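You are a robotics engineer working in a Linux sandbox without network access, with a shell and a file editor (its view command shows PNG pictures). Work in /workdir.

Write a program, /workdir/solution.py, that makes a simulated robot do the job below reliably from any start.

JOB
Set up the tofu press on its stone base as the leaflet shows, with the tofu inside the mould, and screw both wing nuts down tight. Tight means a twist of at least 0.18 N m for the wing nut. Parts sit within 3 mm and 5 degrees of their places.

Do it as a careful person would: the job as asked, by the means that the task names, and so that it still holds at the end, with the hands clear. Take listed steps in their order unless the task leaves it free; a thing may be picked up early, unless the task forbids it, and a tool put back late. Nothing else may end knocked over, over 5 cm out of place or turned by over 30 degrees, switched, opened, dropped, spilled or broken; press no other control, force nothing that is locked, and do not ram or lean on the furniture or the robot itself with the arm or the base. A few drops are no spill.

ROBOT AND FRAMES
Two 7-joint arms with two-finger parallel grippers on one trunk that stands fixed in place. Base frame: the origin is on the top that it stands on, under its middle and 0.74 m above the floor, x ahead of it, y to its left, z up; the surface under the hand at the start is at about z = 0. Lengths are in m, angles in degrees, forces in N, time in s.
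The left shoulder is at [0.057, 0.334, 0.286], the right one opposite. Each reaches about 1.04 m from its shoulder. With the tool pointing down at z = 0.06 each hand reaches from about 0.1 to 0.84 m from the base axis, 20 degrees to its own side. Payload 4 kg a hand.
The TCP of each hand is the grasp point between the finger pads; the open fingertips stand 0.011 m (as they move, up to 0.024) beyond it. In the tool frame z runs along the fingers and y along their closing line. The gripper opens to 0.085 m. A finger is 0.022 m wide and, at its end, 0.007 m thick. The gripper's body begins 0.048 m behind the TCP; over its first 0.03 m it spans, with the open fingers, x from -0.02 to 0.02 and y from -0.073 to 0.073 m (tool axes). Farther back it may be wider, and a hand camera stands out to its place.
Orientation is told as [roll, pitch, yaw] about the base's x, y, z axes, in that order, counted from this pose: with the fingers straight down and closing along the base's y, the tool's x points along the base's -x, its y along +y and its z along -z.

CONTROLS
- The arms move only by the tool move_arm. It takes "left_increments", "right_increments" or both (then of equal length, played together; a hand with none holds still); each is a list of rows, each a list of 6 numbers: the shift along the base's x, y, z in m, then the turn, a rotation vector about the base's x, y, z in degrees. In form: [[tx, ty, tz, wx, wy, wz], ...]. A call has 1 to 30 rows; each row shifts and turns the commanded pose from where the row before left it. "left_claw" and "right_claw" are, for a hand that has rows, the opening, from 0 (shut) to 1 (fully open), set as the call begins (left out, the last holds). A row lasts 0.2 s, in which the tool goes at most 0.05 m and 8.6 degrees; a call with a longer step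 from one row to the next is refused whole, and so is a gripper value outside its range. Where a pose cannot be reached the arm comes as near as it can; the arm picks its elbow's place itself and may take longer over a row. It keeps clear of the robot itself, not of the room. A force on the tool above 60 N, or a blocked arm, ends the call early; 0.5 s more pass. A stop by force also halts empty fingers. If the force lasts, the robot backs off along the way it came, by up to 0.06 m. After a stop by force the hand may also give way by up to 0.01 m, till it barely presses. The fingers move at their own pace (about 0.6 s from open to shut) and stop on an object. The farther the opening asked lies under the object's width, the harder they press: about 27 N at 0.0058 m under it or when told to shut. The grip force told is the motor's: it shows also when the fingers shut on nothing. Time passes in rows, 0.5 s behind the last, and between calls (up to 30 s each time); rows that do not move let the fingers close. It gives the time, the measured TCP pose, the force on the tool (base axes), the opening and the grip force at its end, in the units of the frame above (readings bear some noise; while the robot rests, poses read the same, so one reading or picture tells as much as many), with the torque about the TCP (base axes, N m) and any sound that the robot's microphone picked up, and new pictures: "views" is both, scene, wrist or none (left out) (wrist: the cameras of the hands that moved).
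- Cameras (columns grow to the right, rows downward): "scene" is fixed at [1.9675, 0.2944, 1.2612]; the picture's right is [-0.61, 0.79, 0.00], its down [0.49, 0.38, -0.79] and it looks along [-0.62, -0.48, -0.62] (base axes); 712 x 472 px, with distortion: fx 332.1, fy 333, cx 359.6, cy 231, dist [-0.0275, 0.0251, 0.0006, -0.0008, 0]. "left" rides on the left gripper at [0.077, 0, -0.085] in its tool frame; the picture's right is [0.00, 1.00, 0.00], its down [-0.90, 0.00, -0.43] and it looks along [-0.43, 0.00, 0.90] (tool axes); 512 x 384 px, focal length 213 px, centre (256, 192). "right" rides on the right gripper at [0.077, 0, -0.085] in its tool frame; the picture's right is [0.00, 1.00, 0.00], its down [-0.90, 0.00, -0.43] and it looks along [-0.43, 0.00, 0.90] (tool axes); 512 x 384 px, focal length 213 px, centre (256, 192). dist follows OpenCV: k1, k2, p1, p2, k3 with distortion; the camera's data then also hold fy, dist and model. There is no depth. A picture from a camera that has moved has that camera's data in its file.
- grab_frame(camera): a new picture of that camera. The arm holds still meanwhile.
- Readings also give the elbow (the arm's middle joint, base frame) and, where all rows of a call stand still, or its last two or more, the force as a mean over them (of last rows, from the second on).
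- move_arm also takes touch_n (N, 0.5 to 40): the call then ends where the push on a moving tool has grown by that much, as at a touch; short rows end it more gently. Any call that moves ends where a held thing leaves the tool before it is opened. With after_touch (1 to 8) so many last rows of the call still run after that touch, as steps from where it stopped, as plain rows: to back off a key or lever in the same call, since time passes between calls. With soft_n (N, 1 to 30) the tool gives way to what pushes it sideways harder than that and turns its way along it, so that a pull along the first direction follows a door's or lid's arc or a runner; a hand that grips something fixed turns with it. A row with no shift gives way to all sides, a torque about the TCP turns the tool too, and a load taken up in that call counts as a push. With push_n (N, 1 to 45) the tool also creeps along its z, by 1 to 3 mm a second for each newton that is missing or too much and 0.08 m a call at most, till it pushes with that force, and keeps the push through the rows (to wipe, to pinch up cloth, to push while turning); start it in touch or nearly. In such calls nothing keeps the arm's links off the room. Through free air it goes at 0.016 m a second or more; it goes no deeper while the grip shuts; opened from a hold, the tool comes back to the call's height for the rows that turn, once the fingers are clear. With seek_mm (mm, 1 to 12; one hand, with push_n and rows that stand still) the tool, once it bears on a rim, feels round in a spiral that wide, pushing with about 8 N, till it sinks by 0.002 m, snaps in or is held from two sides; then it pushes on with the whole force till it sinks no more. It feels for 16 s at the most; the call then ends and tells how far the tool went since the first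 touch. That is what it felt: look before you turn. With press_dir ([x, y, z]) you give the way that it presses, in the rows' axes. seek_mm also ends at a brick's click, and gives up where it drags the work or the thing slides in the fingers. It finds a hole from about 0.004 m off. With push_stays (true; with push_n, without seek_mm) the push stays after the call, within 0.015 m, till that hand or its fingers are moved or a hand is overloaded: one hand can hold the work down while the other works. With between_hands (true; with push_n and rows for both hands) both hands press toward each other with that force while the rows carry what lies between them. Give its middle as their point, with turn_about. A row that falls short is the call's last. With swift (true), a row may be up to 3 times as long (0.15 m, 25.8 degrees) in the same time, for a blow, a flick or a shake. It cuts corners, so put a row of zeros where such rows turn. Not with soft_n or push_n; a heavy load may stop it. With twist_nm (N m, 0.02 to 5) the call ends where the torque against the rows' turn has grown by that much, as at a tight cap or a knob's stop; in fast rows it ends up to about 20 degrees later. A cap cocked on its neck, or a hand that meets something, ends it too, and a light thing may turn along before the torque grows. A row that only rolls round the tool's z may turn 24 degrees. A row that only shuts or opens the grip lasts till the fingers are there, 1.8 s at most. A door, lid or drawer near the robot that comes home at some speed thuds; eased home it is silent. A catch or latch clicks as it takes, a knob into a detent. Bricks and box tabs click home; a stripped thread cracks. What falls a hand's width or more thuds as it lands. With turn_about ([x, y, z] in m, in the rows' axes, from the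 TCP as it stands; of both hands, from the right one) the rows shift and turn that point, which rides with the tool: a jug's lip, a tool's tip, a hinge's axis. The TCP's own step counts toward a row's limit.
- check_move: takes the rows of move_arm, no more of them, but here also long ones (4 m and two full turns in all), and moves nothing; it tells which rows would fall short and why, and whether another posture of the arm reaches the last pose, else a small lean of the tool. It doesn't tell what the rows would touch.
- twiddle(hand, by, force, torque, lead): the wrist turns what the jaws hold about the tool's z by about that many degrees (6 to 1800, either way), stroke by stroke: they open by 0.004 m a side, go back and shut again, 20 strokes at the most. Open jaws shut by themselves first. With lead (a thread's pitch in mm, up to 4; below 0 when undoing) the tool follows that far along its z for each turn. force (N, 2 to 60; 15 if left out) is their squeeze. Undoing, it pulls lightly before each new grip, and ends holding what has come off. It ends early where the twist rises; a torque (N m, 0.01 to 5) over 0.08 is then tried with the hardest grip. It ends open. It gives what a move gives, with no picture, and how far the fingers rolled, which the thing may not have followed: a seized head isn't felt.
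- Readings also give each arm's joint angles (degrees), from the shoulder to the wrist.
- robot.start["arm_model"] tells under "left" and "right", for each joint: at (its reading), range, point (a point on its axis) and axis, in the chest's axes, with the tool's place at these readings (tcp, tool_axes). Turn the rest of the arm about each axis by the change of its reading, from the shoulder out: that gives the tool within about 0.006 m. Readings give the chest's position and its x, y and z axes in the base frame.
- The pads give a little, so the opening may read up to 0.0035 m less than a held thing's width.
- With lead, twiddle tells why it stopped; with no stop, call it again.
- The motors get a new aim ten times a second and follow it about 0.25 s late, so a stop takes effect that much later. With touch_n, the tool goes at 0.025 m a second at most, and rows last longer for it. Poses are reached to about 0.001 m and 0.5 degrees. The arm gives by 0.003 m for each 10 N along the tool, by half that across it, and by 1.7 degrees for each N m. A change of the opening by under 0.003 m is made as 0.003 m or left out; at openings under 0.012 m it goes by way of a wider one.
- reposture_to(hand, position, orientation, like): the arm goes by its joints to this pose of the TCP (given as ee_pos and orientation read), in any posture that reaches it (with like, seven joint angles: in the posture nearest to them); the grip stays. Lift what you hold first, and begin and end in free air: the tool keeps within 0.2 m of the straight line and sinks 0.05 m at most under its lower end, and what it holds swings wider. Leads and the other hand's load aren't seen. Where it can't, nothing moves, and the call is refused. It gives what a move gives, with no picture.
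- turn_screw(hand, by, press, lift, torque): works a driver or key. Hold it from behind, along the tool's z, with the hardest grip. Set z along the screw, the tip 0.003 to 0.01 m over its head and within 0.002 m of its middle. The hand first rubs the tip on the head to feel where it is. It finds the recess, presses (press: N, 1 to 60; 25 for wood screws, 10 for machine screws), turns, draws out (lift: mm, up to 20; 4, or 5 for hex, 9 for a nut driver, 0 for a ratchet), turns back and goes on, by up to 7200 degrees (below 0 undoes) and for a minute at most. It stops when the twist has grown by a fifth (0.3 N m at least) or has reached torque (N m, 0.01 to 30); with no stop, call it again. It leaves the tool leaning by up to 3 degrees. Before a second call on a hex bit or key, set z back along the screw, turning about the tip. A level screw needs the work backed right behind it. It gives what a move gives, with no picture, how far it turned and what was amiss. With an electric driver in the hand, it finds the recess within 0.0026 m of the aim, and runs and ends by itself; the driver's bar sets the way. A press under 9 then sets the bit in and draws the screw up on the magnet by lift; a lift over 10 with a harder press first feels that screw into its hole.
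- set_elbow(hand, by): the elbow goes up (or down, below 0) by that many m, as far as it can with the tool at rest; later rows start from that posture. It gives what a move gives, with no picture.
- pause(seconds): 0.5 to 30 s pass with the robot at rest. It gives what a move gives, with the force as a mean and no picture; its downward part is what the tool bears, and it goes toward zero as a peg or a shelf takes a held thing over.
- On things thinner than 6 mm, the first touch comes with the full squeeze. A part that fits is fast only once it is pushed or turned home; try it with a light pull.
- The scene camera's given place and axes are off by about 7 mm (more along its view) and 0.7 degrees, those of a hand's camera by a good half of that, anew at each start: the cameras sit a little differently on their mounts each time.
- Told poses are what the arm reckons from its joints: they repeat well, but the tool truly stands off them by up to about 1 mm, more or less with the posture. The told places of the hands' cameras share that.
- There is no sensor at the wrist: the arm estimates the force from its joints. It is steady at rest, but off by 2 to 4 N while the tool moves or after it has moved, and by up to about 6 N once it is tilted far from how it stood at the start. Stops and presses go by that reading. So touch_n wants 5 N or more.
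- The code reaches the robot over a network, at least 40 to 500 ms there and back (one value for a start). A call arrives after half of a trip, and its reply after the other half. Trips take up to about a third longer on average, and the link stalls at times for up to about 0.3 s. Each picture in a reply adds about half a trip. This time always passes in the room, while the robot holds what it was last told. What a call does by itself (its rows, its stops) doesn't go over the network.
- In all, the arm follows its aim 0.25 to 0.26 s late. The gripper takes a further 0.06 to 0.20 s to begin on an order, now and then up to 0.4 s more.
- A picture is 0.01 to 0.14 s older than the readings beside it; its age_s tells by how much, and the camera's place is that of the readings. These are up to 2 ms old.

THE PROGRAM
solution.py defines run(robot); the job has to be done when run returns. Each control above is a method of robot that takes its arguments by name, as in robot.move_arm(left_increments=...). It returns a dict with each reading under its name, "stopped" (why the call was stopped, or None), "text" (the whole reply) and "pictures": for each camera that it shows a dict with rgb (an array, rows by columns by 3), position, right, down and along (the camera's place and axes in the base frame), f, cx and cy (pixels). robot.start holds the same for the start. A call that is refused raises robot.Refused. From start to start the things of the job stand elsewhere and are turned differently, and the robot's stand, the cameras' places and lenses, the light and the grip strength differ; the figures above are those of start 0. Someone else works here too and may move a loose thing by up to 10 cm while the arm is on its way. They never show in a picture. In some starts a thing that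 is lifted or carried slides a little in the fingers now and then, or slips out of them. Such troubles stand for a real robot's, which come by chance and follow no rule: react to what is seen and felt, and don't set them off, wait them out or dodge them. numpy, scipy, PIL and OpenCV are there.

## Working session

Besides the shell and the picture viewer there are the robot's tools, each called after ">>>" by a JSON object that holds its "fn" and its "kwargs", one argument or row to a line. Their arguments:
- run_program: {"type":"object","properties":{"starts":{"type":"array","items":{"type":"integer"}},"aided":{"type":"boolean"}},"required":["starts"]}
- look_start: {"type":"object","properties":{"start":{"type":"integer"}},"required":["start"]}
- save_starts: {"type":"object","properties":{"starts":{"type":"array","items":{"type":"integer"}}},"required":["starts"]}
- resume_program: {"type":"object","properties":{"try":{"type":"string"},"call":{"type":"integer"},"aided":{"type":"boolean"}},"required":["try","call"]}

Start 0 reads:
time: 0.0
left_ee_pos: [0.4596, 0.2895, 0.3291]
left_orientation: [0.0, 0.0, 0.1]
left_ft_force: [0.0, 0.0, 0.0]
left_moment: [0.0, 0.0, 0.0]
left_grip_width: 0.0851
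left_grasp_force: 0.0
left_joint angles: [-38.5, 24.6, -66.2, 86.3, 22.5, 83.7, 151.7]
left_elbow: [0.187, 0.4431, 0.6709]
right_ee_pos: [0.374, -0.0404, 0.2967]
right_orientation: [0.0, 0.0, 0.0]
right_ft_force: [0.0, 0.0, 0.0]
right_moment: [0.0, 0.0, 0.0]
right_grip_width: 0.0851
right_grasp_force: 0.2
right_joint angles: [37.9, 17.3, -6.4, 87.8, 2.0, 75.0, 135.6]
right_elbow: [0.1619, -0.258, 0.688]
chest position: [0.0002, 0.0, 0.2859]
chest axes: [[1.0, 0.0004, 0.0], [-0.0004, 1.0, 0.0], [0.0, 0.0, 1.0]]
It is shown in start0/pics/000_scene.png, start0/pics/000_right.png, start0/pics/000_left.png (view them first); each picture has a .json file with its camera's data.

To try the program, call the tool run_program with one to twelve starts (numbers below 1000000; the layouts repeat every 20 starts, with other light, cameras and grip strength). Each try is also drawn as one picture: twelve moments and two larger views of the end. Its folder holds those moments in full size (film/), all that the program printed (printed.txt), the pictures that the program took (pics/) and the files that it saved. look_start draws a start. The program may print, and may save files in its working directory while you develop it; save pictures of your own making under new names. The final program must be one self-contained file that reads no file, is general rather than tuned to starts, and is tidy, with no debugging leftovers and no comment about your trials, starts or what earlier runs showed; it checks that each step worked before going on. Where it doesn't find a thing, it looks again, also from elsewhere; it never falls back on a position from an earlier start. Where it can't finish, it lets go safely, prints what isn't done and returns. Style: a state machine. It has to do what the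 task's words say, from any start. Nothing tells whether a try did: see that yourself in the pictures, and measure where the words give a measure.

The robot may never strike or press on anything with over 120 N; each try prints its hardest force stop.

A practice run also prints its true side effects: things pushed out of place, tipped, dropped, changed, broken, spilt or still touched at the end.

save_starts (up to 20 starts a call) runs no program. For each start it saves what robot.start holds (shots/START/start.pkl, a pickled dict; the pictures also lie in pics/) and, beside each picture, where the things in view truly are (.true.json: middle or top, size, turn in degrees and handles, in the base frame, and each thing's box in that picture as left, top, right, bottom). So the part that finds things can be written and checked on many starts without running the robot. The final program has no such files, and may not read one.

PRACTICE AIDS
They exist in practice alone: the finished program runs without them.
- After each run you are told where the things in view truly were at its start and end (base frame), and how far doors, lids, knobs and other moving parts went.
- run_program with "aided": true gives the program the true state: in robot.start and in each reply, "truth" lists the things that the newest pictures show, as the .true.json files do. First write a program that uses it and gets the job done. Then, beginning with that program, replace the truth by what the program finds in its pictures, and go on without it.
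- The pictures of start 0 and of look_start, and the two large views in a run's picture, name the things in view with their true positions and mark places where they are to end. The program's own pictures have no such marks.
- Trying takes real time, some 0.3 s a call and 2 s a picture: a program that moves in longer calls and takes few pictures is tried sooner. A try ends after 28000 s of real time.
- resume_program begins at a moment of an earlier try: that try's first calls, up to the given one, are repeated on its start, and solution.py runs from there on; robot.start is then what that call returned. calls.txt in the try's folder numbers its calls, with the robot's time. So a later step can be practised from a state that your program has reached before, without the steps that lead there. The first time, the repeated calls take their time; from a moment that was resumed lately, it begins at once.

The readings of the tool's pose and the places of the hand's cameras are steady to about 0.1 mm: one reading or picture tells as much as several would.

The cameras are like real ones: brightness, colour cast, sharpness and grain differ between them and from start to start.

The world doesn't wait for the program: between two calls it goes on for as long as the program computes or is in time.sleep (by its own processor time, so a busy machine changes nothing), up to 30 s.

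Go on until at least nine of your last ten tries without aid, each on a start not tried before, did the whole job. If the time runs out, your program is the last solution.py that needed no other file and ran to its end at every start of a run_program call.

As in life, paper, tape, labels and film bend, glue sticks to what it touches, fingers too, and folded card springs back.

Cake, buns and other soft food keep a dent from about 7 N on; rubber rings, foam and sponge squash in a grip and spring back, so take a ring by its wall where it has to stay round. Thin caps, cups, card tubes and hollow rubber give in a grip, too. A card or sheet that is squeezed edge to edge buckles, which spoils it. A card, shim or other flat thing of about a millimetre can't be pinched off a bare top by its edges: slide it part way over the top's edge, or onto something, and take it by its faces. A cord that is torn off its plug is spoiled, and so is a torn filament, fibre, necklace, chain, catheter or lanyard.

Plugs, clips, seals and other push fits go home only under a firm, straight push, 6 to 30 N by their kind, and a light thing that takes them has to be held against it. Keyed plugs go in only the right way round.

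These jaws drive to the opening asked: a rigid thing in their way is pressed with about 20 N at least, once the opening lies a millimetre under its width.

```bash
cd /workdir; ls -laR . | head -50; cat start0/pics/*.json; nproc; free -g; python3 -c "import sys,cv2,scipy,numpy;print(sys.version,cv2.__version__,scipy.__version__,numpy.__version__)"
```

```text
.:
total 16
drwxr-xr-x  4 agent agent 4096 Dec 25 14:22 .
drwxr-xr-x 22 root  root  4096 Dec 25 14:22 ..
drwxr-xr-x  2 agent agent 4096 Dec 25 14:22 pics
drwxr-xr-x  3 agent agent 4096 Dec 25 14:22 start0

./pics:
total 8
drwxr-xr-x 2 agent agent 4096 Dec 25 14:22 .
drwxr-xr-x 4 agent agent 4096 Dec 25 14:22 ..

./start0:
total 12
drwxr-xr-x 3 agent agent 4096 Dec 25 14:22 .
drwxr-xr-x 4 agent agent 4096 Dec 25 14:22 ..
drwxr-xr-x 2 agent agent 4096 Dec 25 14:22 pics

./start0/pics:
total 1120
drwxr-xr-x 2 agent agent   4096 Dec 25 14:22 .
drwxr-xr-x 3 agent agent   4096 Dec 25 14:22 ..
-rw-r--r-- 1 agent agent    191 Jan  1  1970 000_left.json
-rw-r--r-- 1 agent agent 319027 Jan  1  1970 000_left.png
-rw-r--r-- 1 agent agent    197 Jan  1  1970 000_right.json
-rw-r--r-- 1 agent agent 337960 Jan  1  1970 000_right.png
-rw-r--r-- 1 agent agent    275 Jan  1  1970 000_scene.json
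-rw-r--r-- 1 agent agent 463003 Jan  1  1970 000_scene.png
{"position": [0.3826, 0.29, 0.4127], "right": [-0.0015, 1.0, -0.0], "down": [0.9031, 0.0014, 0.4295], "along": [0.4295, 0.0006, -0.9031], "f": 213.2, "cx": 256.0, "cy": 192.0, "age_s": 0.105}{"position": [0.2979, -0.0394, 0.3808], "right": [-0.0016, 1.0, -0.0007], "down": [0.9029, 0.0018, 0.4299], "along": [0.4299, 0.0001, -0.9029], "f": 213.2, "cx": 256.0, "cy": 192.0, "age_s": 0.105}{"position": [1.9675, 0.2944, 1.2612], "right": [-0.6092, 0.793, 0.0], "down": [0.4907, 0.377, -0.7855], "along": [-0.6229, -0.4786, -0.6188], "f": 332.1, "cx": 359.6, "cy": 231.0, "fy": 333.0, "dist": [-0.0275, 0.0251, 0.0006, -0.0008, 0], "model": "radial", "age_s": 0.086}2
               total        used        free      shared  buff/cache   available
Mem:               3           0           3           0           0           3
Swap:              0           0           0
3.13.15 (main, Aug  5 2026, 12:25:43) [GCC 15.3.0] 4.12.0 1.16.1 2.3.5
```

View /workdir/start0/pics/000_scene.png

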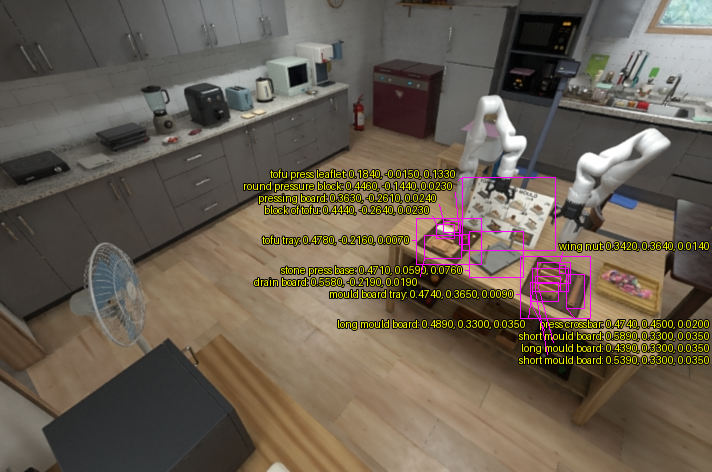

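View /workdir/start0/pics/000_right.png

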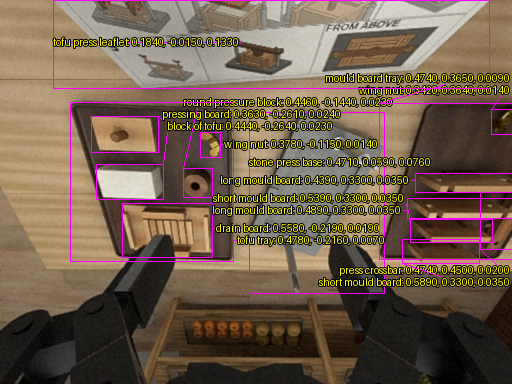

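View /workdir/start0/pics/000_left.png

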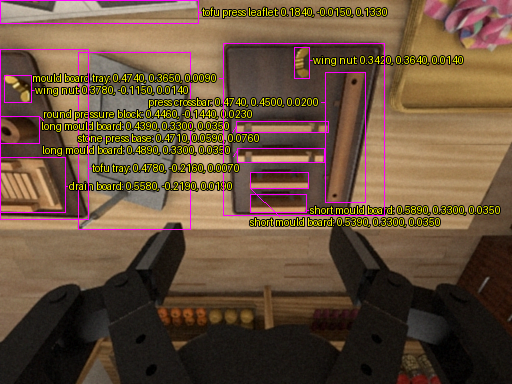

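>>> {"fn": "save_starts", "kwargs": {
  "starts": [0,1,2,3,4,5,6,7,8,9,10,11,12,13,14,15,16,17,18,19]
}}

```text
shots/0: start.pkl, pics/000_scene.true.json, pics/000_right.true.json, pics/000_left.true.json
shots/1: start.pkl, pics/000_scene.true.json, pics/000_right.true.json, pics/000_left.true.json
shots/2: start.pkl, pics/000_scene.true.json, pics/000_right.true.json, pics/000_left.true.json
shots/3: start.pkl, pics/000_scene.true.json, pics/000_right.true.json, pics/000_left.true.json
shots/4: start.pkl, pics/000_scene.true.json, pics/000_right.true.json, pics/000_left.true.json
shots/5: start.pkl, pics/000_scene.true.json, pics/000_right.true.json, pics/000_left.true.json
shots/6: start.pkl, pics/000_scene.true.json, pics/000_right.true.json, pics/000_left.true.json
shots/7: start.pkl, pics/000_scene.true.json, pics/000_right.true.json, pics/000_left.true.json
shots/8: start.pkl, pics/000_scene.true.json, pics/000_right.true.json, pics/000_left.true.json
shots/9: start.pkl, pics/000_scene.true.json, pics/000_right.true.json, pics/000_left.true.json
shots/10: start.pkl, pics/000_scene.true.json, pics/000_right.true.json, pics/000_left.true.json
shots/11: start.pkl, pics/000_scene.true.json, pics/000_right.true.json, pics/000_left.true.json
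shots/12: start.pkl, pics/000_scene.true.json, pics/000_right.true.json, pics/000_left.true.json
shots/13: start.pkl, pics/000_scene.true.json, pics/000_right.true.json, pics/000_left.true.json
shots/14: start.pkl, pics/000_scene.true.json, pics/000_right.true.json, pics/000_left.true.json
shots/15: start.pkl, pics/000_scene.true.json, pics/000_right.true.json, pics/000_left.true.json
shots/16: start.pkl, pics/000_scene.true.json, pics/000_right.true.json, pics/000_left.true.json
shots/17: start.pkl, pics/000_scene.true.json, pics/000_right.true.json, pics/000_left.true.json
shots/18: start.pkl, pics/000_scene.true.json, pics/000_right.true.json, pics/000_left.true.json
shots/19: start.pkl, pics/000_scene.true.json, pics/000_right.true.json, pics/000_left.true.json
```

```bash
cd /workdir; ls shots/0/pics; cat shots/0/pics/000_right.true.json; echo; cat shots/0/pics/000_scene.true.json; echo; python3 -c "
import pickle
s=pickle.load(open('shots/0/start.pkl','rb'))
for k,v in s.items():
    if k=='pictures':
        for c,p in v.items(): print(c,{a:(b if a!='rgb' else b.shape) for a,b in p.items()})
    else: print(k,v)
"
```

```text
000_left.json
000_left.png
000_left.true.json
000_right.json
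000_right.png
000_right.true.json
000_scene.json
000_scene.png
000_scene.true.json
{"time_s": 0.0, "things": [{"name": "stone press base", "centre": [0.471, 0.059, 0.076], "size": [0.25, 0.15, 0.153], "yaw": -20.0, "tilt": 0, "foot_top_z": [0.0, 0.153], "box": [249, 112, 384, 293]}, {"name": "drain board", "centre": [0.558, -0.219, 0.019], "size": [0.168, 0.112, 0.028], "yaw": 88.0, "tilt": 0, "foot_top_z": [0.005, 0.033], "box": [122, 203, 212, 257]}, {"name": "block of tofu", "centre": [0.444, -0.264, 0.023], "size": [0.094, 0.052, 0.036], "yaw": 88.0, "tilt": 0, "foot_top_z": [0.005, 0.041], "box": [96, 164, 163, 199]}, {"name": "pressing board", "centre": [0.363, -0.261, 0.024], "size": [0.097, 0.055, 0.037], "yaw": 88.0, "tilt": 0, "foot_top_z": [0.005, 0.042], "box": [91, 116, 158, 152]}, {"name": "round pressure block", "centre": [0.446, -0.144, 0.023], "size": [0.042, 0.042, 0.036], "yaw": 88.0, "tilt": 0, "foot_top_z": [0.005, 0.041], "box": [183, 168, 212, 197]}, {"name": "press crossbar", "centre": [0.474, 0.45, 0.02], "size": [0.236, 0.028, 0.014], "yaw": -180.0, "tilt": 0, "foot_top_z": [0.013, 0.027], "box": [480, 192, 512, 249]}, {"name": "long mould board", "centre": [0.489, 0.33, 0.035], "size": [0.148, 0.01, 0.06], "yaw": 90.0, "tilt": 0, "foot_top_z": [0.005, 0.065], "box": [407, 198, 512, 218]}, {"name": "short mould board", "centre": [0.589, 0.33, 0.035], "size": [0.106, 0.01, 0.06], "yaw": 90.0, "tilt": 0, "foot_top_z": [0.005, 0.065], "box": [402, 239, 479, 263]}, {"name": "long mould board", "centre": [0.439, 0.33, 0.035], "size": [0.148, 0.01, 0.06], "yaw": 90.0, "tilt": 0, "foot_top_z": [0.005, 0.065], "box": [415, 173, 512, 192]}, {"name": "short mould board", "centre": [0.539, 0.33, 0.035], "size": [0.106, 0.01, 0.06], "yaw": 90.0, "tilt": 0,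 "foot_top_z": [0.005, 0.065], "box": [410, 219, 492, 242]}, {"name": "wing nut", "centre": [0.378, -0.115, 0.014], "size": [0.044, 0.018, 0.023], "yaw": 25.0, "tilt": 90, "foot_top_z": [0.005, 0.023], "box": [200, 132, 220, 157]}, {"name": "wing nut", "centre": [0.342, 0.364, 0.014], "size": [0.044, 0.018, 0.023], "yaw": -170.0, "tilt": 90, "foot_top_z": [-0.002, 0.029], "box": [491, 109, 512, 134]}, {"name": "tofu press leaflet", "centre": [0.184, -0.015, 0.133], "size": [0.42, 0.193, 0.265], "yaw": 93.0, "tilt": 0, "foot_top_z": [0.0, 0.265], "box": [53, 0, 489, 88]}, {"name": "mould board tray", "centre": [0.474, 0.365, 0.009], "size": [0.26, 0.32, 0.017], "yaw": 90.0, "tilt": 0, "foot_top_z": [0.0, 0.017], "box": [379, 103, 512, 259]}, {"name": "tofu tray", "centre": [0.478, -0.216, 0.007], "size": [0.26, 0.32, 0.013], "yaw": 88.0, "tilt": 0, "foot_top_z": [0.0, 0.013], "box": [70, 102, 233, 261]}]}
{"time_s": 0.0, "things": [{"name": "stone press base", "centre": [0.471, 0.059, 0.076], "size": [0.25, 0.15, 0.153], "yaw": -20.0, "tilt": 0, "foot_top_z": [0.0, 0.153], "box": [469, 231, 523, 277]}, {"name": "drain board", "centre": [0.558, -0.219, 0.019], "size": [0.168, 0.112, 0.028], "yaw": 88.0, "tilt": 0, "foot_top_z": [0.005, 0.033], "box": [424, 235, 461, 258]}, {"name": "block of tofu", "centre": [0.444, -0.264, 0.023], "size": [0.094, 0.052, 0.036], "yaw": 88.0, "tilt": 0, "foot_top_z": [0.005, 0.041], "box": [436, 224, 454, 238]}, {"name": "pressing board", "centre": [0.363, -0.261, 0.024], "size": [0.097, 0.055, 0.037], "yaw": 88.0, "tilt": 0, "foot_top_z": [0.005, 0.042], "box": [443, 221, 460, 232]}, {"name": "round pressure block", "centre": [0.446, -0.144, 0.023], "size": [0.042, 0.042, 0.036], "yaw": 88.0, "tilt": 0, "foot_top_z": [0.005, 0.041], "box":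 [459, 234, 468, 244]}, {"name": "press crossbar", "centre": [0.474, 0.45, 0.02], "size": [0.236, 0.028, 0.014], "yaw": -180.0, "tilt": 0, "foot_top_z": [0.013, 0.027], "box": [566, 274, 584, 308]}, {"name": "long mould board", "centre": [0.489, 0.33, 0.035], "size": [0.148, 0.01, 0.06], "yaw": 90.0, "tilt": 0, "foot_top_z": [0.005, 0.065], "box": [532, 268, 568, 291]}, {"name": "short mould board", "centre": [0.589, 0.33, 0.035], "size": [0.106, 0.01, 0.06], "yaw": 90.0, "tilt": 0, "foot_top_z": [0.005, 0.065], "box": [530, 282, 558, 301]}, {"name": "long mould board", "centre": [0.439, 0.33, 0.035], "size": [0.148, 0.01, 0.06], "yaw": 90.0, "tilt": 0, "foot_top_z": [0.005, 0.065], "box": [537, 262, 570, 283]}, {"name": "short mould board", "centre": [0.539, 0.33, 0.035], "size": [0.106, 0.01, 0.06], "yaw": 90.0, "tilt": 0, "foot_top_z": [0.005, 0.065], "box": [535, 276, 560, 291]}, {"name": "wing nut", "centre": [0.378, -0.115, 0.014], "size": [0.044, 0.018, 0.023], "yaw": 25.0, "tilt": 90, "foot_top_z": [0.005, 0.023]}, {"name": "wing nut", "centre": [0.342, 0.364, 0.014], "size": [0.044, 0.018, 0.023], "yaw": -170.0, "tilt": 90, "foot_top_z": [-0.002, 0.029], "box": [559, 265, 565, 273]}, {"name": "tofu press leaflet", "centre": [0.184, -0.015, 0.133], "size": [0.42, 0.193, 0.265], "yaw": 93.0, "tilt": 0, "foot_top_z": [0.0, 0.265], "box": [462, 177, 555, 250]}, {"name": "mould board tray", "centre": [0.474, 0.365, 0.009], "size": [0.26, 0.32, 0.017], "yaw": 90.0, "tilt": 0, "foot_top_z": [0.0, 0.017], "box": [520, 256, 590, 318]}, {"name": "tofu tray", "centre": [0.478, -0.216, 0.007], "size": [0.26, 0.32, 0.013], "yaw": 88.0, "tilt": 0, "foot_top_z": [0.0, 0.013], "box": [416, 218, 481, 264]}]}
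stopped None
text time: 0.0
left_ee_pos: [0.4596, 0.2895, 0.3291]
left_orientation: [0.0, 0.0, 0.1]
left_ft_force: [0.0, 0.0, 0.0]
left_moment: [0.0, 0.0, 0.0]
left_grip_width: 0.0851
left_grasp_force: 0.0
left_joint angles: [-38.5, 24.6, -66.2, 86.3, 22.5, 83.7, 151.7]
left_elbow: [0.187, 0.4431, 0.6709]
right_ee_pos: [0.374, -0.0404, 0.2967]
right_orientation: [0.0, 0.0, 0.0]
right_ft_force: [0.0, 0.0, 0.0]
right_moment: [0.0, 0.0, 0.0]
right_grip_width: 0.0851
right_grasp_force: 0.2
right_joint angles: [37.9, 17.3, -6.4, 87.8, 2.0, 75.0, 135.6]
right_elbow: [0.1619, -0.258, 0.688]
chest position: [0.0002, 0.0, 0.2859]
chest axes: [[1.0, 0.0004, 0.0], [-0.0004, 1.0, 0.0], [0.0, 0.0, 1.0]]
time 0.0
left_ee_pos [0.4596, 0.2895, 0.3291]
left_orientation [0.0, 0.0, 0.1]
left_ft_force [0.0, 0.0, 0.0]
left_moment [0.0, 0.0, 0.0]
left_grip_width 0.0851
left_grasp_force 0.0
left_joint angles [-38.5, 24.6, -66.2, 86.3, 22.5, 83.7, 151.7]
left_elbow [0.187, 0.4431, 0.6709]
right_ee_pos [0.374, -0.0404, 0.2967]
right_orientation [0.0, 0.0, 0.0]
right_ft_force [0.0, 0.0, 0.0]
right_moment [0.0, 0.0, 0.0]
right_grip_width 0.0851
right_grasp_force 0.2
right_joint angles [37.9, 17.3, -6.4, 87.8, 2.0, 75.0, 135.6]
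right_elbow [0.1619, -0.258, 0.688]
chest position [0.0002, 0.0, 0.2859]
chest axes [[1.0, 0.0004, 0.0], [-0.0004, 1.0, 0.0], [0.0, 0.0, 1.0]]
scene {'position': array([1.9675, 0.2944, 1.2612]), 'right': array([-0.6092,  0.793 ,  0.    ]), 'down': array([ 0.4907,  0.377 , -0.7855]), 'along': array([-0.6229, -0.4786, -0.6188]), 'f': 332.1, 'cx': 359.6, 'cy': 231.0, 'fy': 333.0, 'dist': array([-0.0275,  0.0251,  0.0006, -0.0008,  0.    ]), 'model': 'radial', 'age_s': 0.086, 'rgb': (472, 712, 3)}
right {'position': array([ 0.2979, -0.0394,  0.3808]), 'right': array([-1.6e-03,  1.0e+00, -7.0e-04]), 'down': array([0.9029, 0.0018, 0.4299]), 'along': array([ 4.299e-01,  1.000e-04, -9.029e-01]), 'f': 213.2, 'cx': 256.0, 'cy': 192.0, 'age_s': 0.105, 'rgb': (384, 512, 3)}
left {'position': array([0.3826, 0.29  , 0.4127]), 'right': array([-0.0015,  1.    , -0.    ]), 'down': array([0.9031, 0.0014, 0.4295]), 'along': array([ 4.295e-01,  6.000e-04, -9.031e-01]), 'f': 213.2, 'cx': 256.0, 'cy': 192.0, 'age_s': 0.105, 'rgb': (384, 512, 3)}
arm_model {'left': {'at': [-38.46, 24.62, -66.17, 86.35, 22.53, 83.7, 151.72], 'range': [[-175.0, 175.0], [-126.0, 126.0], [-175.0, 175.0], [2.0, 145.0], [-175.0, 175.0], [-117.0, 117.0], [-175.0, 175.0]], 'point': [[0.06, 0.33, -0.1283], [0.0567, 0.3342, 0.0], [0.1213, 0.3937, 0.1913], [0.1874, 0.4429, 0.385], [0.3674, 0.3396, 0.3645], [0.46, 0.2896, 0.3528], [0.4599, 0.2894, 0.1853]], 'axis': [[0.0, 0.0, -1.0], [-0.622, 0.7831, 0.0], [0.3262, 0.2591, 0.9091], [0.3999, 0.8336, -0.3811], [0.8756, -0.4704, -0.1101], [0.4732, 0.8809, -0.0003], [-0.0005, -0.0001, -1.0]], 'slides': [False, False, False, False, False, False, False], 'tcp': [0.4598, 0.2894, 0.0433], 'tool_axes': [[-1.0, -0.0005, 0.0005], [-0.0005, 1.0, -0.0001], [-0.0005, -0.0001, -1.0]]},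 'right': {'at': [37.85, 17.34, -6.35, 87.8, 1.97, 75.0, 135.59], 'range': [[-175.0, 175.0], [-126.0, 126.0], [-175.0, 175.0], [2.0, 145.0], [-175.0, 175.0], [-117.0, 117.0], [-175.0, 175.0]], 'point': [[0.06, -0.33, -0.1283], [0.0633, -0.3342, 0.0], [0.1167, -0.3008, 0.2009], [0.1618, -0.2577, 0.4019], [0.3012, -0.1122, 0.348], [0.3741, -0.0405, 0.3206], [0.374, -0.0405, 0.1531]], 'axis': [[0.0, 0.0, 1.0], [-0.6136, 0.7896, 0.0], [-0.2354, -0.1829, -0.9545], [-0.6932, 0.72, 0.033], [-0.6897, -0.676, 0.2593], [-0.7, 0.7141, -0.0003], [0.0002, 0.0006, 1.0]], 'slides': [False, False, False, False, False, False, False], 'tcp': [0.3739, -0.0406, 0.0111], 'tool_axes': [[-1.0, -0.0003, 0.0002], [-0.0003, 1.0, -0.0006], [-0.0002, -0.0006, -1.0]]}}
```

```bash
cd /workdir; mkdir -p v; python3 -c "
import cv2,numpy as np
for c in ['left','right']:
    im=cv2.imread(f'shots/0/pics/000_{c}.png')
    cv2.imwrite(f'v/{c}.png',cv2.resize(im,None,fx=3,fy=3,interpolation=cv2.INTER_CUBIC))
im=cv2.imread('shots/0/pics/000_scene.png')[150:340,400:680]
cv2.imwrite('v/scene.png',cv2.resize(im,None,fx=5,fy=5,interpolation=cv2.INTER_CUBIC))
import json
for i in range(20):
    print('---',i)
    d=json.load(open(f'shots/{i}/pics/000_scene.true.json'))
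    for t in d['things']: print('  ',t['name'],t['centre'],t['size'],t['yaw'],t['tilt'],t['foot_top_z'])
"
```

```text
--- 0
   stone press base [0.471, 0.059, 0.076] [0.25, 0.15, 0.153] -20.0 0 [0.0, 0.153]
   drain board [0.558, -0.219, 0.019] [0.168, 0.112, 0.028] 88.0 0 [0.005, 0.033]
   block of tofu [0.444, -0.264, 0.023] [0.094, 0.052, 0.036] 88.0 0 [0.005, 0.041]
   pressing board [0.363, -0.261, 0.024] [0.097, 0.055, 0.037] 88.0 0 [0.005, 0.042]
   round pressure block [0.446, -0.144, 0.023] [0.042, 0.042, 0.036] 88.0 0 [0.005, 0.041]
   press crossbar [0.474, 0.45, 0.02] [0.236, 0.028, 0.014] -180.0 0 [0.013, 0.027]
   long mould board [0.489, 0.33, 0.035] [0.148, 0.01, 0.06] 90.0 0 [0.005, 0.065]
   short mould board [0.589, 0.33, 0.035] [0.106, 0.01, 0.06] 90.0 0 [0.005, 0.065]
   long mould board [0.439, 0.33, 0.035] [0.148, 0.01, 0.06] 90.0 0 [0.005, 0.065]
   short mould board [0.539, 0.33, 0.035] [0.106, 0.01, 0.06] 90.0 0 [0.005, 0.065]
   wing nut [0.378, -0.115, 0.014] [0.044, 0.018, 0.023] 25.0 90 [0.005, 0.023]
   wing nut [0.342, 0.364, 0.014] [0.044, 0.018, 0.023] -170.0 90 [-0.002, 0.029]
   tofu press leaflet [0.184, -0.015, 0.133] [0.42, 0.193, 0.265] 93.0 0 [0.0, 0.265]
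   mould board tray [0.474, 0.365, 0.009] [0.26, 0.32, 0.017] 90.0 0 [0.0, 0.017]
   tofu tray [0.478, -0.216, 0.007] [0.26, 0.32, 0.013] 88.0 0 [0.0, 0.013]
--- 1
   stone press base [0.501, 0.011, 0.076] [0.25, 0.15, 0.153] 166.0 0 [0.0, 0.153]
   drain board [0.622, -0.268, 0.019] [0.168, 0.112, 0.028] 93.0 0 [0.005, 0.033]
   block of tofu [0.512, -0.323, 0.023] [0.094, 0.052, 0.036] 93.0 0 [0.005, 0.041]
   pressing board [0.432, -0.327, 0.024] [0.097, 0.055, 0.037] 93.0 0 [0.005, 0.042]
   round pressure block [0.317, -0.356, 0.018] [0.042, 0.042, 0.036] 29.0 0 [0.0, 0.036]
   press crossbar [0.525, 0.4, 0.02] [0.236, 0.028, 0.014] -180.0 0 [0.013, 0.027]
   long mould board [0.54, 0.28, 0.035] [0.148, 0.01, 0.06] 90.0 0 [0.005, 0.065]
   short mould board [0.64, 0.28, 0.035] [0.106, 0.01, 0.06] 90.0 0 [0.005, 0.065]
   long mould board [0.49, 0.28, 0.035] [0.148, 0.01, 0.06] 90.0 0 [0.005, 0.065]
   short mould board [0.59, 0.28, 0.035] [0.106, 0.01, 0.06] 90.0 0 [0.005, 0.065]
   wing nut [0.413, -0.171, 0.014] [0.044, 0.018, 0.023] 108.0 90 [-0.002, 0.029]
   wing nut [0.442, 0.32, 0.014] [0.044, 0.018, 0.023] 24.0 90 [0.005, 0.023]
   tofu press leaflet [0.233, 0.017, 0.133] [0.42, 0.193, 0.265] 91.0 0 [0.0, 0.265]
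   mould board tray [0.525, 0.315, 0.009] [0.26, 0.32, 0.017] 90.0 0 [0.0, 0.017]
   tofu tray [0.542, -0.272, 0.007] [0.26, 0.32, 0.013] 93.0 0 [0.0, 0.013]
--- 2
   stone press base [0.501, 0.053, 0.076] [0.25, 0.15, 0.153] 171.0 0 [0.0, 0.153]
   drain board [0.579, -0.257, 0.019] [0.168, 0.112, 0.028] 91.0 0 [0.005, 0.033]
   block of tofu [0.468, -0.31, 0.023] [0.094, 0.052, 0.036] 91.0 0 [0.005, 0.041]
   pressing board [0.287, -0.287, 0.019] [0.097, 0.055, 0.037] 132.0 0 [0.0, 0.037]
   round pressure block [0.479, -0.182, 0.023] [0.042, 0.042, 0.036] 123.0 0 [0.005, 0.041]
   press crossbar [0.475, 0.45, 0.02] [0.236, 0.028, 0.014] -180.0 0 [0.013, 0.027]
   long mould board [0.49, 0.33, 0.035] [0.148, 0.01, 0.06] 90.0 0 [0.005, 0.065]
   short mould board [0.59, 0.33, 0.035] [0.106, 0.01, 0.06] 90.0 0 [0.005, 0.065]
   long mould board [0.44, 0.33, 0.035] [0.148, 0.01, 0.06] 90.0 0 [0.005, 0.065]
   short mould board [0.54, 0.33, 0.035] [0.106, 0.01, 0.06] 90.0 0 [0.005, 0.065]
   wing nut [0.354, -0.16, 0.014] [0.044, 0.018, 0.023] 177.0 90 [-0.002, 0.029]
   wing nut [0.403, 0.335, 0.014] [0.044, 0.018, 0.023] 67.0 90 [0.005, 0.023]
   mould board tray [0.475, 0.365, 0.009] [0.26, 0.32, 0.017] 90.0 0 [0.0, 0.017]
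   tofu tray [0.499, -0.259, 0.007] [0.26, 0.32, 0.013] 91.0 0 [0.0, 0.013]
   tofu press leaflet [0.186, 0.041, 0.133] [0.42, 0.193, 0.265] 91.0 0 [0.0, 0.265]
--- 3
   stone press base [0.524, 0.03, 0.076] [0.25, 0.15, 0.153] 96.0 0 [0.0, 0.153]
   drain board [0.606, -0.285, 0.019] [0.168, 0.112, 0.028] 87.0 0 [0.005, 0.033]
   block of tofu [0.491, -0.329, 0.023] [0.094, 0.052, 0.036] 87.0 0 [0.005, 0.041]
   pressing board [0.411, -0.325, 0.024] [0.097, 0.055, 0.037] 87.0 0 [0.005, 0.042]
   round pressure block [0.502, -0.188, 0.023] [0.042, 0.042, 0.036] -48.0 0 [0.005, 0.041]
   press crossbar [0.525, 0.4, 0.02] [0.236, 0.028, 0.014] -180.0 0 [0.013, 0.027]
   long mould board [0.54, 0.28, 0.035] [0.148, 0.01, 0.06] 90.0 0 [0.005, 0.065]
   short mould board [0.64, 0.28, 0.035] [0.106, 0.01, 0.06] 90.0 0 [0.005, 0.065]
   long mould board [0.49, 0.28, 0.035] [0.148, 0.01, 0.06] 90.0 0 [0.005, 0.065]
   short mould board [0.59, 0.28, 0.035] [0.106, 0.01, 0.06] 90.0 0 [0.005, 0.065]
   wing nut [0.427, -0.223, 0.014] [0.044, 0.018, 0.023] -101.0 90 [0.005, 0.023]
   wing nut [0.416, 0.238, 0.014] [0.044, 0.018, 0.023] 10.0 90 [0.005, 0.023]
   mould board tray [0.525, 0.315, 0.009] [0.26, 0.32, 0.017] 90.0 0 [0.0, 0.017]
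   tofu press leaflet [0.24, 0.02, 0.133] [0.42, 0.193, 0.265] 90.0 0 [0.0, 0.265]
   tofu tray [0.526, -0.281, 0.007] [0.26, 0.32, 0.013] 87.0 0 [0.0, 0.013]
--- 4
   stone press base [0.513, -0.023, 0.076] [0.25, 0.15, 0.153] 168.0 0 [0.0, 0.153]
   drain board [0.57, -0.319, 0.019] [0.168, 0.112, 0.028] 92.0 0 [0.005, 0.033]
   block of tofu [0.459, -0.372, 0.023] [0.094, 0.052, 0.036] 92.0 0 [0.005, 0.041]
   pressing board [0.378, -0.374, 0.024] [0.097, 0.055, 0.037] 92.0 0 [0.005, 0.042]
   round pressure block [0.453, -0.252, 0.023] [0.042, 0.042, 0.036] 92.0 0 [0.005, 0.041]
   press crossbar [0.475, 0.35, 0.02] [0.236, 0.028, 0.014] -180.0 0 [0.013, 0.027]
   long mould board [0.49, 0.23, 0.035] [0.148, 0.01, 0.06] 90.0 0 [0.005, 0.065]
   short mould board [0.59, 0.23, 0.035] [0.106, 0.01, 0.06] 90.0 0 [0.005, 0.065]
   long mould board [0.44, 0.23, 0.035] [0.148, 0.01, 0.06] 90.0 0 [0.005, 0.065]
   short mould board [0.54, 0.23, 0.035] [0.106, 0.01, 0.06] 90.0 0 [0.005, 0.065]
   wing nut [0.258, -0.3, 0.009] [0.044, 0.018, 0.023] -87.0 90 [0.0, 0.018]
   wing nut [0.34, 0.16, 0.014] [0.044, 0.018, 0.023] 29.0 90 [-0.002, 0.029]
   tofu tray [0.49, -0.321, 0.007] [0.26, 0.32, 0.013] 92.0 0 [0.0, 0.013]
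   mould board tray [0.475, 0.265, 0.009] [0.26, 0.32, 0.017] 90.0 0 [0.0, 0.017]
   tofu press leaflet [0.184, 0.001, 0.133] [0.42, 0.193, 0.265] 93.0 0 [0.0, 0.265]
--- 5
   stone press base [0.512, 0.013, 0.076] [0.25, 0.15, 0.153] -166.0 0 [0.0, 0.153]
   drain board [0.603, -0.258, 0.019] [0.168, 0.112, 0.028] 102.0 0 [0.005, 0.033]
   block of tofu [0.504, -0.331, 0.023] [0.094, 0.052, 0.036] 102.0 0 [0.005, 0.041]
   pressing board [0.296, -0.265, 0.019] [0.097, 0.055, 0.037] -168.0 0 [0.0, 0.037]
   round pressure block [0.476, -0.214, 0.023] [0.042, 0.042, 0.036] 102.0 0 [0.005, 0.041]
   press crossbar [0.525, 0.4, 0.02] [0.236, 0.028, 0.014] -180.0 0 [0.013, 0.027]
   long mould board [0.54, 0.28, 0.035] [0.148, 0.01, 0.06] 90.0 0 [0.005, 0.065]
   short mould board [0.64, 0.28, 0.035] [0.106, 0.01, 0.06] 90.0 0 [0.005, 0.065]
   long mould board [0.49, 0.28, 0.035] [0.148, 0.01, 0.06] 90.0 0 [0.005, 0.065]
   short mould board [0.59, 0.28, 0.035] [0.106, 0.01, 0.06] 90.0 0 [0.005, 0.065]
   wing nut [0.407, -0.197, 0.014] [0.044, 0.018, 0.023] 117.0 90 [-0.002, 0.029]
   wing nut [0.298, 0.286, 0.009] [0.044, 0.018, 0.023] 40.0 90 [0.0, 0.018]
   tofu press leaflet [0.24, 0.02, 0.133] [0.42, 0.193, 0.265] 90.0 0 [0.0, 0.265]
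   mould board tray [0.525, 0.315, 0.009] [0.26, 0.32, 0.017] 90.0 0 [0.0, 0.017]
   tofu tray [0.525, -0.275, 0.007] [0.26, 0.32, 0.013] 102.0 0 [0.0, 0.013]
--- 6
   stone press base [0.468, -0.024, 0.076] [0.25, 0.15, 0.153] -92.0 0 [0.0, 0.153]
   drain board [0.57, -0.316, 0.019] [0.168, 0.112, 0.028] 95.0 0 [0.005, 0.033]
   block of tofu [0.462, -0.375, 0.023] [0.094, 0.052, 0.036] 95.0 0 [0.005, 0.041]
   pressing board [0.381, -0.381, 0.024] [0.097, 0.055, 0.037] 95.0 0 [0.005, 0.042]
   round pressure block [0.467, -0.262, 0.023] [0.042, 0.042, 0.036] 90.0 0 [0.005, 0.041]
   press crossbar [0.547, 0.369, 0.02] [0.236, 0.028, 0.014] -175.0 0 [0.013, 0.027]
   long mould board [0.49, 0.23, 0.035] [0.148, 0.01, 0.06] 90.0 0 [0.005, 0.065]
   short mould board [0.59, 0.23, 0.035] [0.106, 0.01, 0.06] 90.0 0 [0.005, 0.065]
   long mould board [0.44, 0.23, 0.035] [0.148, 0.01, 0.06] 90.0 0 [0.005, 0.065]
   short mould board [0.54, 0.23, 0.035] [0.106, 0.01, 0.06] 90.0 0 [0.005, 0.065]
   wing nut [0.346, -0.295, 0.014] [0.044, 0.018, 0.023] 165.0 90 [-0.002, 0.029]
   wing nut [0.383, 0.167, 0.014] [0.044, 0.018, 0.023] -29.0 90 [0.005, 0.023]
   mould board tray [0.475, 0.265, 0.009] [0.26, 0.32, 0.017] 90.0 0 [0.0, 0.017]
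   tofu tray [0.49, -0.323, 0.007] [0.26, 0.32, 0.013] 95.0 0 [0.0, 0.013]
   tofu press leaflet [0.199, -0.037, 0.133] [0.42, 0.193, 0.265] 89.0 0 [0.0, 0.265]
--- 7
   stone press base [0.515, 0.017, 0.076] [0.25, 0.15, 0.153] -36.0 0 [0.0, 0.153]
   drain board [0.618, -0.279, 0.019] [0.168, 0.112, 0.028] 94.0 0 [0.005, 0.033]
   block of tofu [0.509, -0.336, 0.023] [0.094, 0.052, 0.036] 94.0 0 [0.005, 0.041]
   pressing board [0.428, -0.342, 0.024] [0.097, 0.055, 0.037] 94.0 0 [0.005, 0.042]
   round pressure block [0.515, -0.207, 0.023] [0.042, 0.042, 0.036] 121.0 0 [0.005, 0.041]
   press crossbar [0.525, 0.4, 0.02] [0.236, 0.028, 0.014] -180.0 0 [0.013, 0.027]
   long mould board [0.54, 0.28, 0.035] [0.148, 0.01, 0.06] 90.0 0 [0.005, 0.065]
   short mould board [0.64, 0.28, 0.035] [0.106, 0.01, 0.06] 90.0 0 [0.005, 0.065]
   long mould board [0.49, 0.28, 0.035] [0.148, 0.01, 0.06] 90.0 0 [0.005, 0.065]
   short mould board [0.59, 0.28, 0.035] [0.106, 0.01, 0.06] 90.0 0 [0.005, 0.065]
   wing nut [0.39, -0.189, 0.014] [0.044, 0.018, 0.023] 100.0 90 [-0.002, 0.029]
   wing nut [0.436, 0.211, 0.014] [0.044, 0.018, 0.023] -141.0 90 [0.005, 0.023]
   tofu press leaflet [0.248, -0.018, 0.133] [0.42, 0.193, 0.265] 91.0 0 [0.0, 0.265]
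   mould board tray [0.525, 0.315, 0.009] [0.26, 0.32, 0.017] 90.0 0 [0.0, 0.017]
   tofu tray [0.538, -0.284, 0.007] [0.26, 0.32, 0.013] 94.0 0 [0.0, 0.013]
--- 8
   stone press base [0.523, -0.083, 0.076] [0.25, 0.15, 0.153] -176.0 0 [0.0, 0.153]
   drain board [0.617, -0.351, 0.019] [0.168, 0.112, 0.028] 88.0 0 [0.005, 0.033]
   block of tofu [0.503, -0.397, 0.023] [0.094, 0.052, 0.036] 88.0 0 [0.005, 0.041]
   pressing board [0.422, -0.394, 0.024] [0.097, 0.055, 0.037] 88.0 0 [0.005, 0.042]
   round pressure block [0.513, -0.252, 0.023] [0.042, 0.042, 0.036] -131.0 0 [0.005, 0.041]
   press crossbar [0.525, 0.3, 0.02] [0.236, 0.028, 0.014] -180.0 0 [0.013, 0.027]
   long mould board [0.54, 0.18, 0.035] [0.148, 0.01, 0.06] 90.0 0 [0.005, 0.065]
   short mould board [0.64, 0.18, 0.035] [0.106, 0.01, 0.06] 90.0 0 [0.005, 0.065]
   long mould board [0.49, 0.18, 0.035] [0.148, 0.01, 0.06] 90.0 0 [0.005, 0.065]
   short mould board [0.59, 0.18, 0.035] [0.106, 0.01, 0.06] 90.0 0 [0.005, 0.065]
   wing nut [0.335, -0.337, 0.009] [0.044, 0.018, 0.023] -59.0 90 [0.0, 0.018]
   wing nut [0.396, 0.146, 0.014] [0.044, 0.018, 0.023] 176.0 90 [0.005, 0.023]
   tofu tray [0.537, -0.348, 0.007] [0.26, 0.32, 0.013] 88.0 0 [0.0, 0.013]
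   mould board tray [0.525, 0.215, 0.009] [0.26, 0.32, 0.017] 90.0 0 [0.0, 0.017]
   tofu press leaflet [0.241, -0.071, 0.133] [0.42, 0.193, 0.265] 89.0 0 [0.0, 0.265]Traceback (most recent call last):
  File "<string>", line 12, in <module>
    for t in d['things']: print('  ',t['name'],t['centre'],t['size'],t['yaw'],t['tilt'],t['foot_top_z'])
                                                           ~^^^^^^^^
KeyError: 'size'
```

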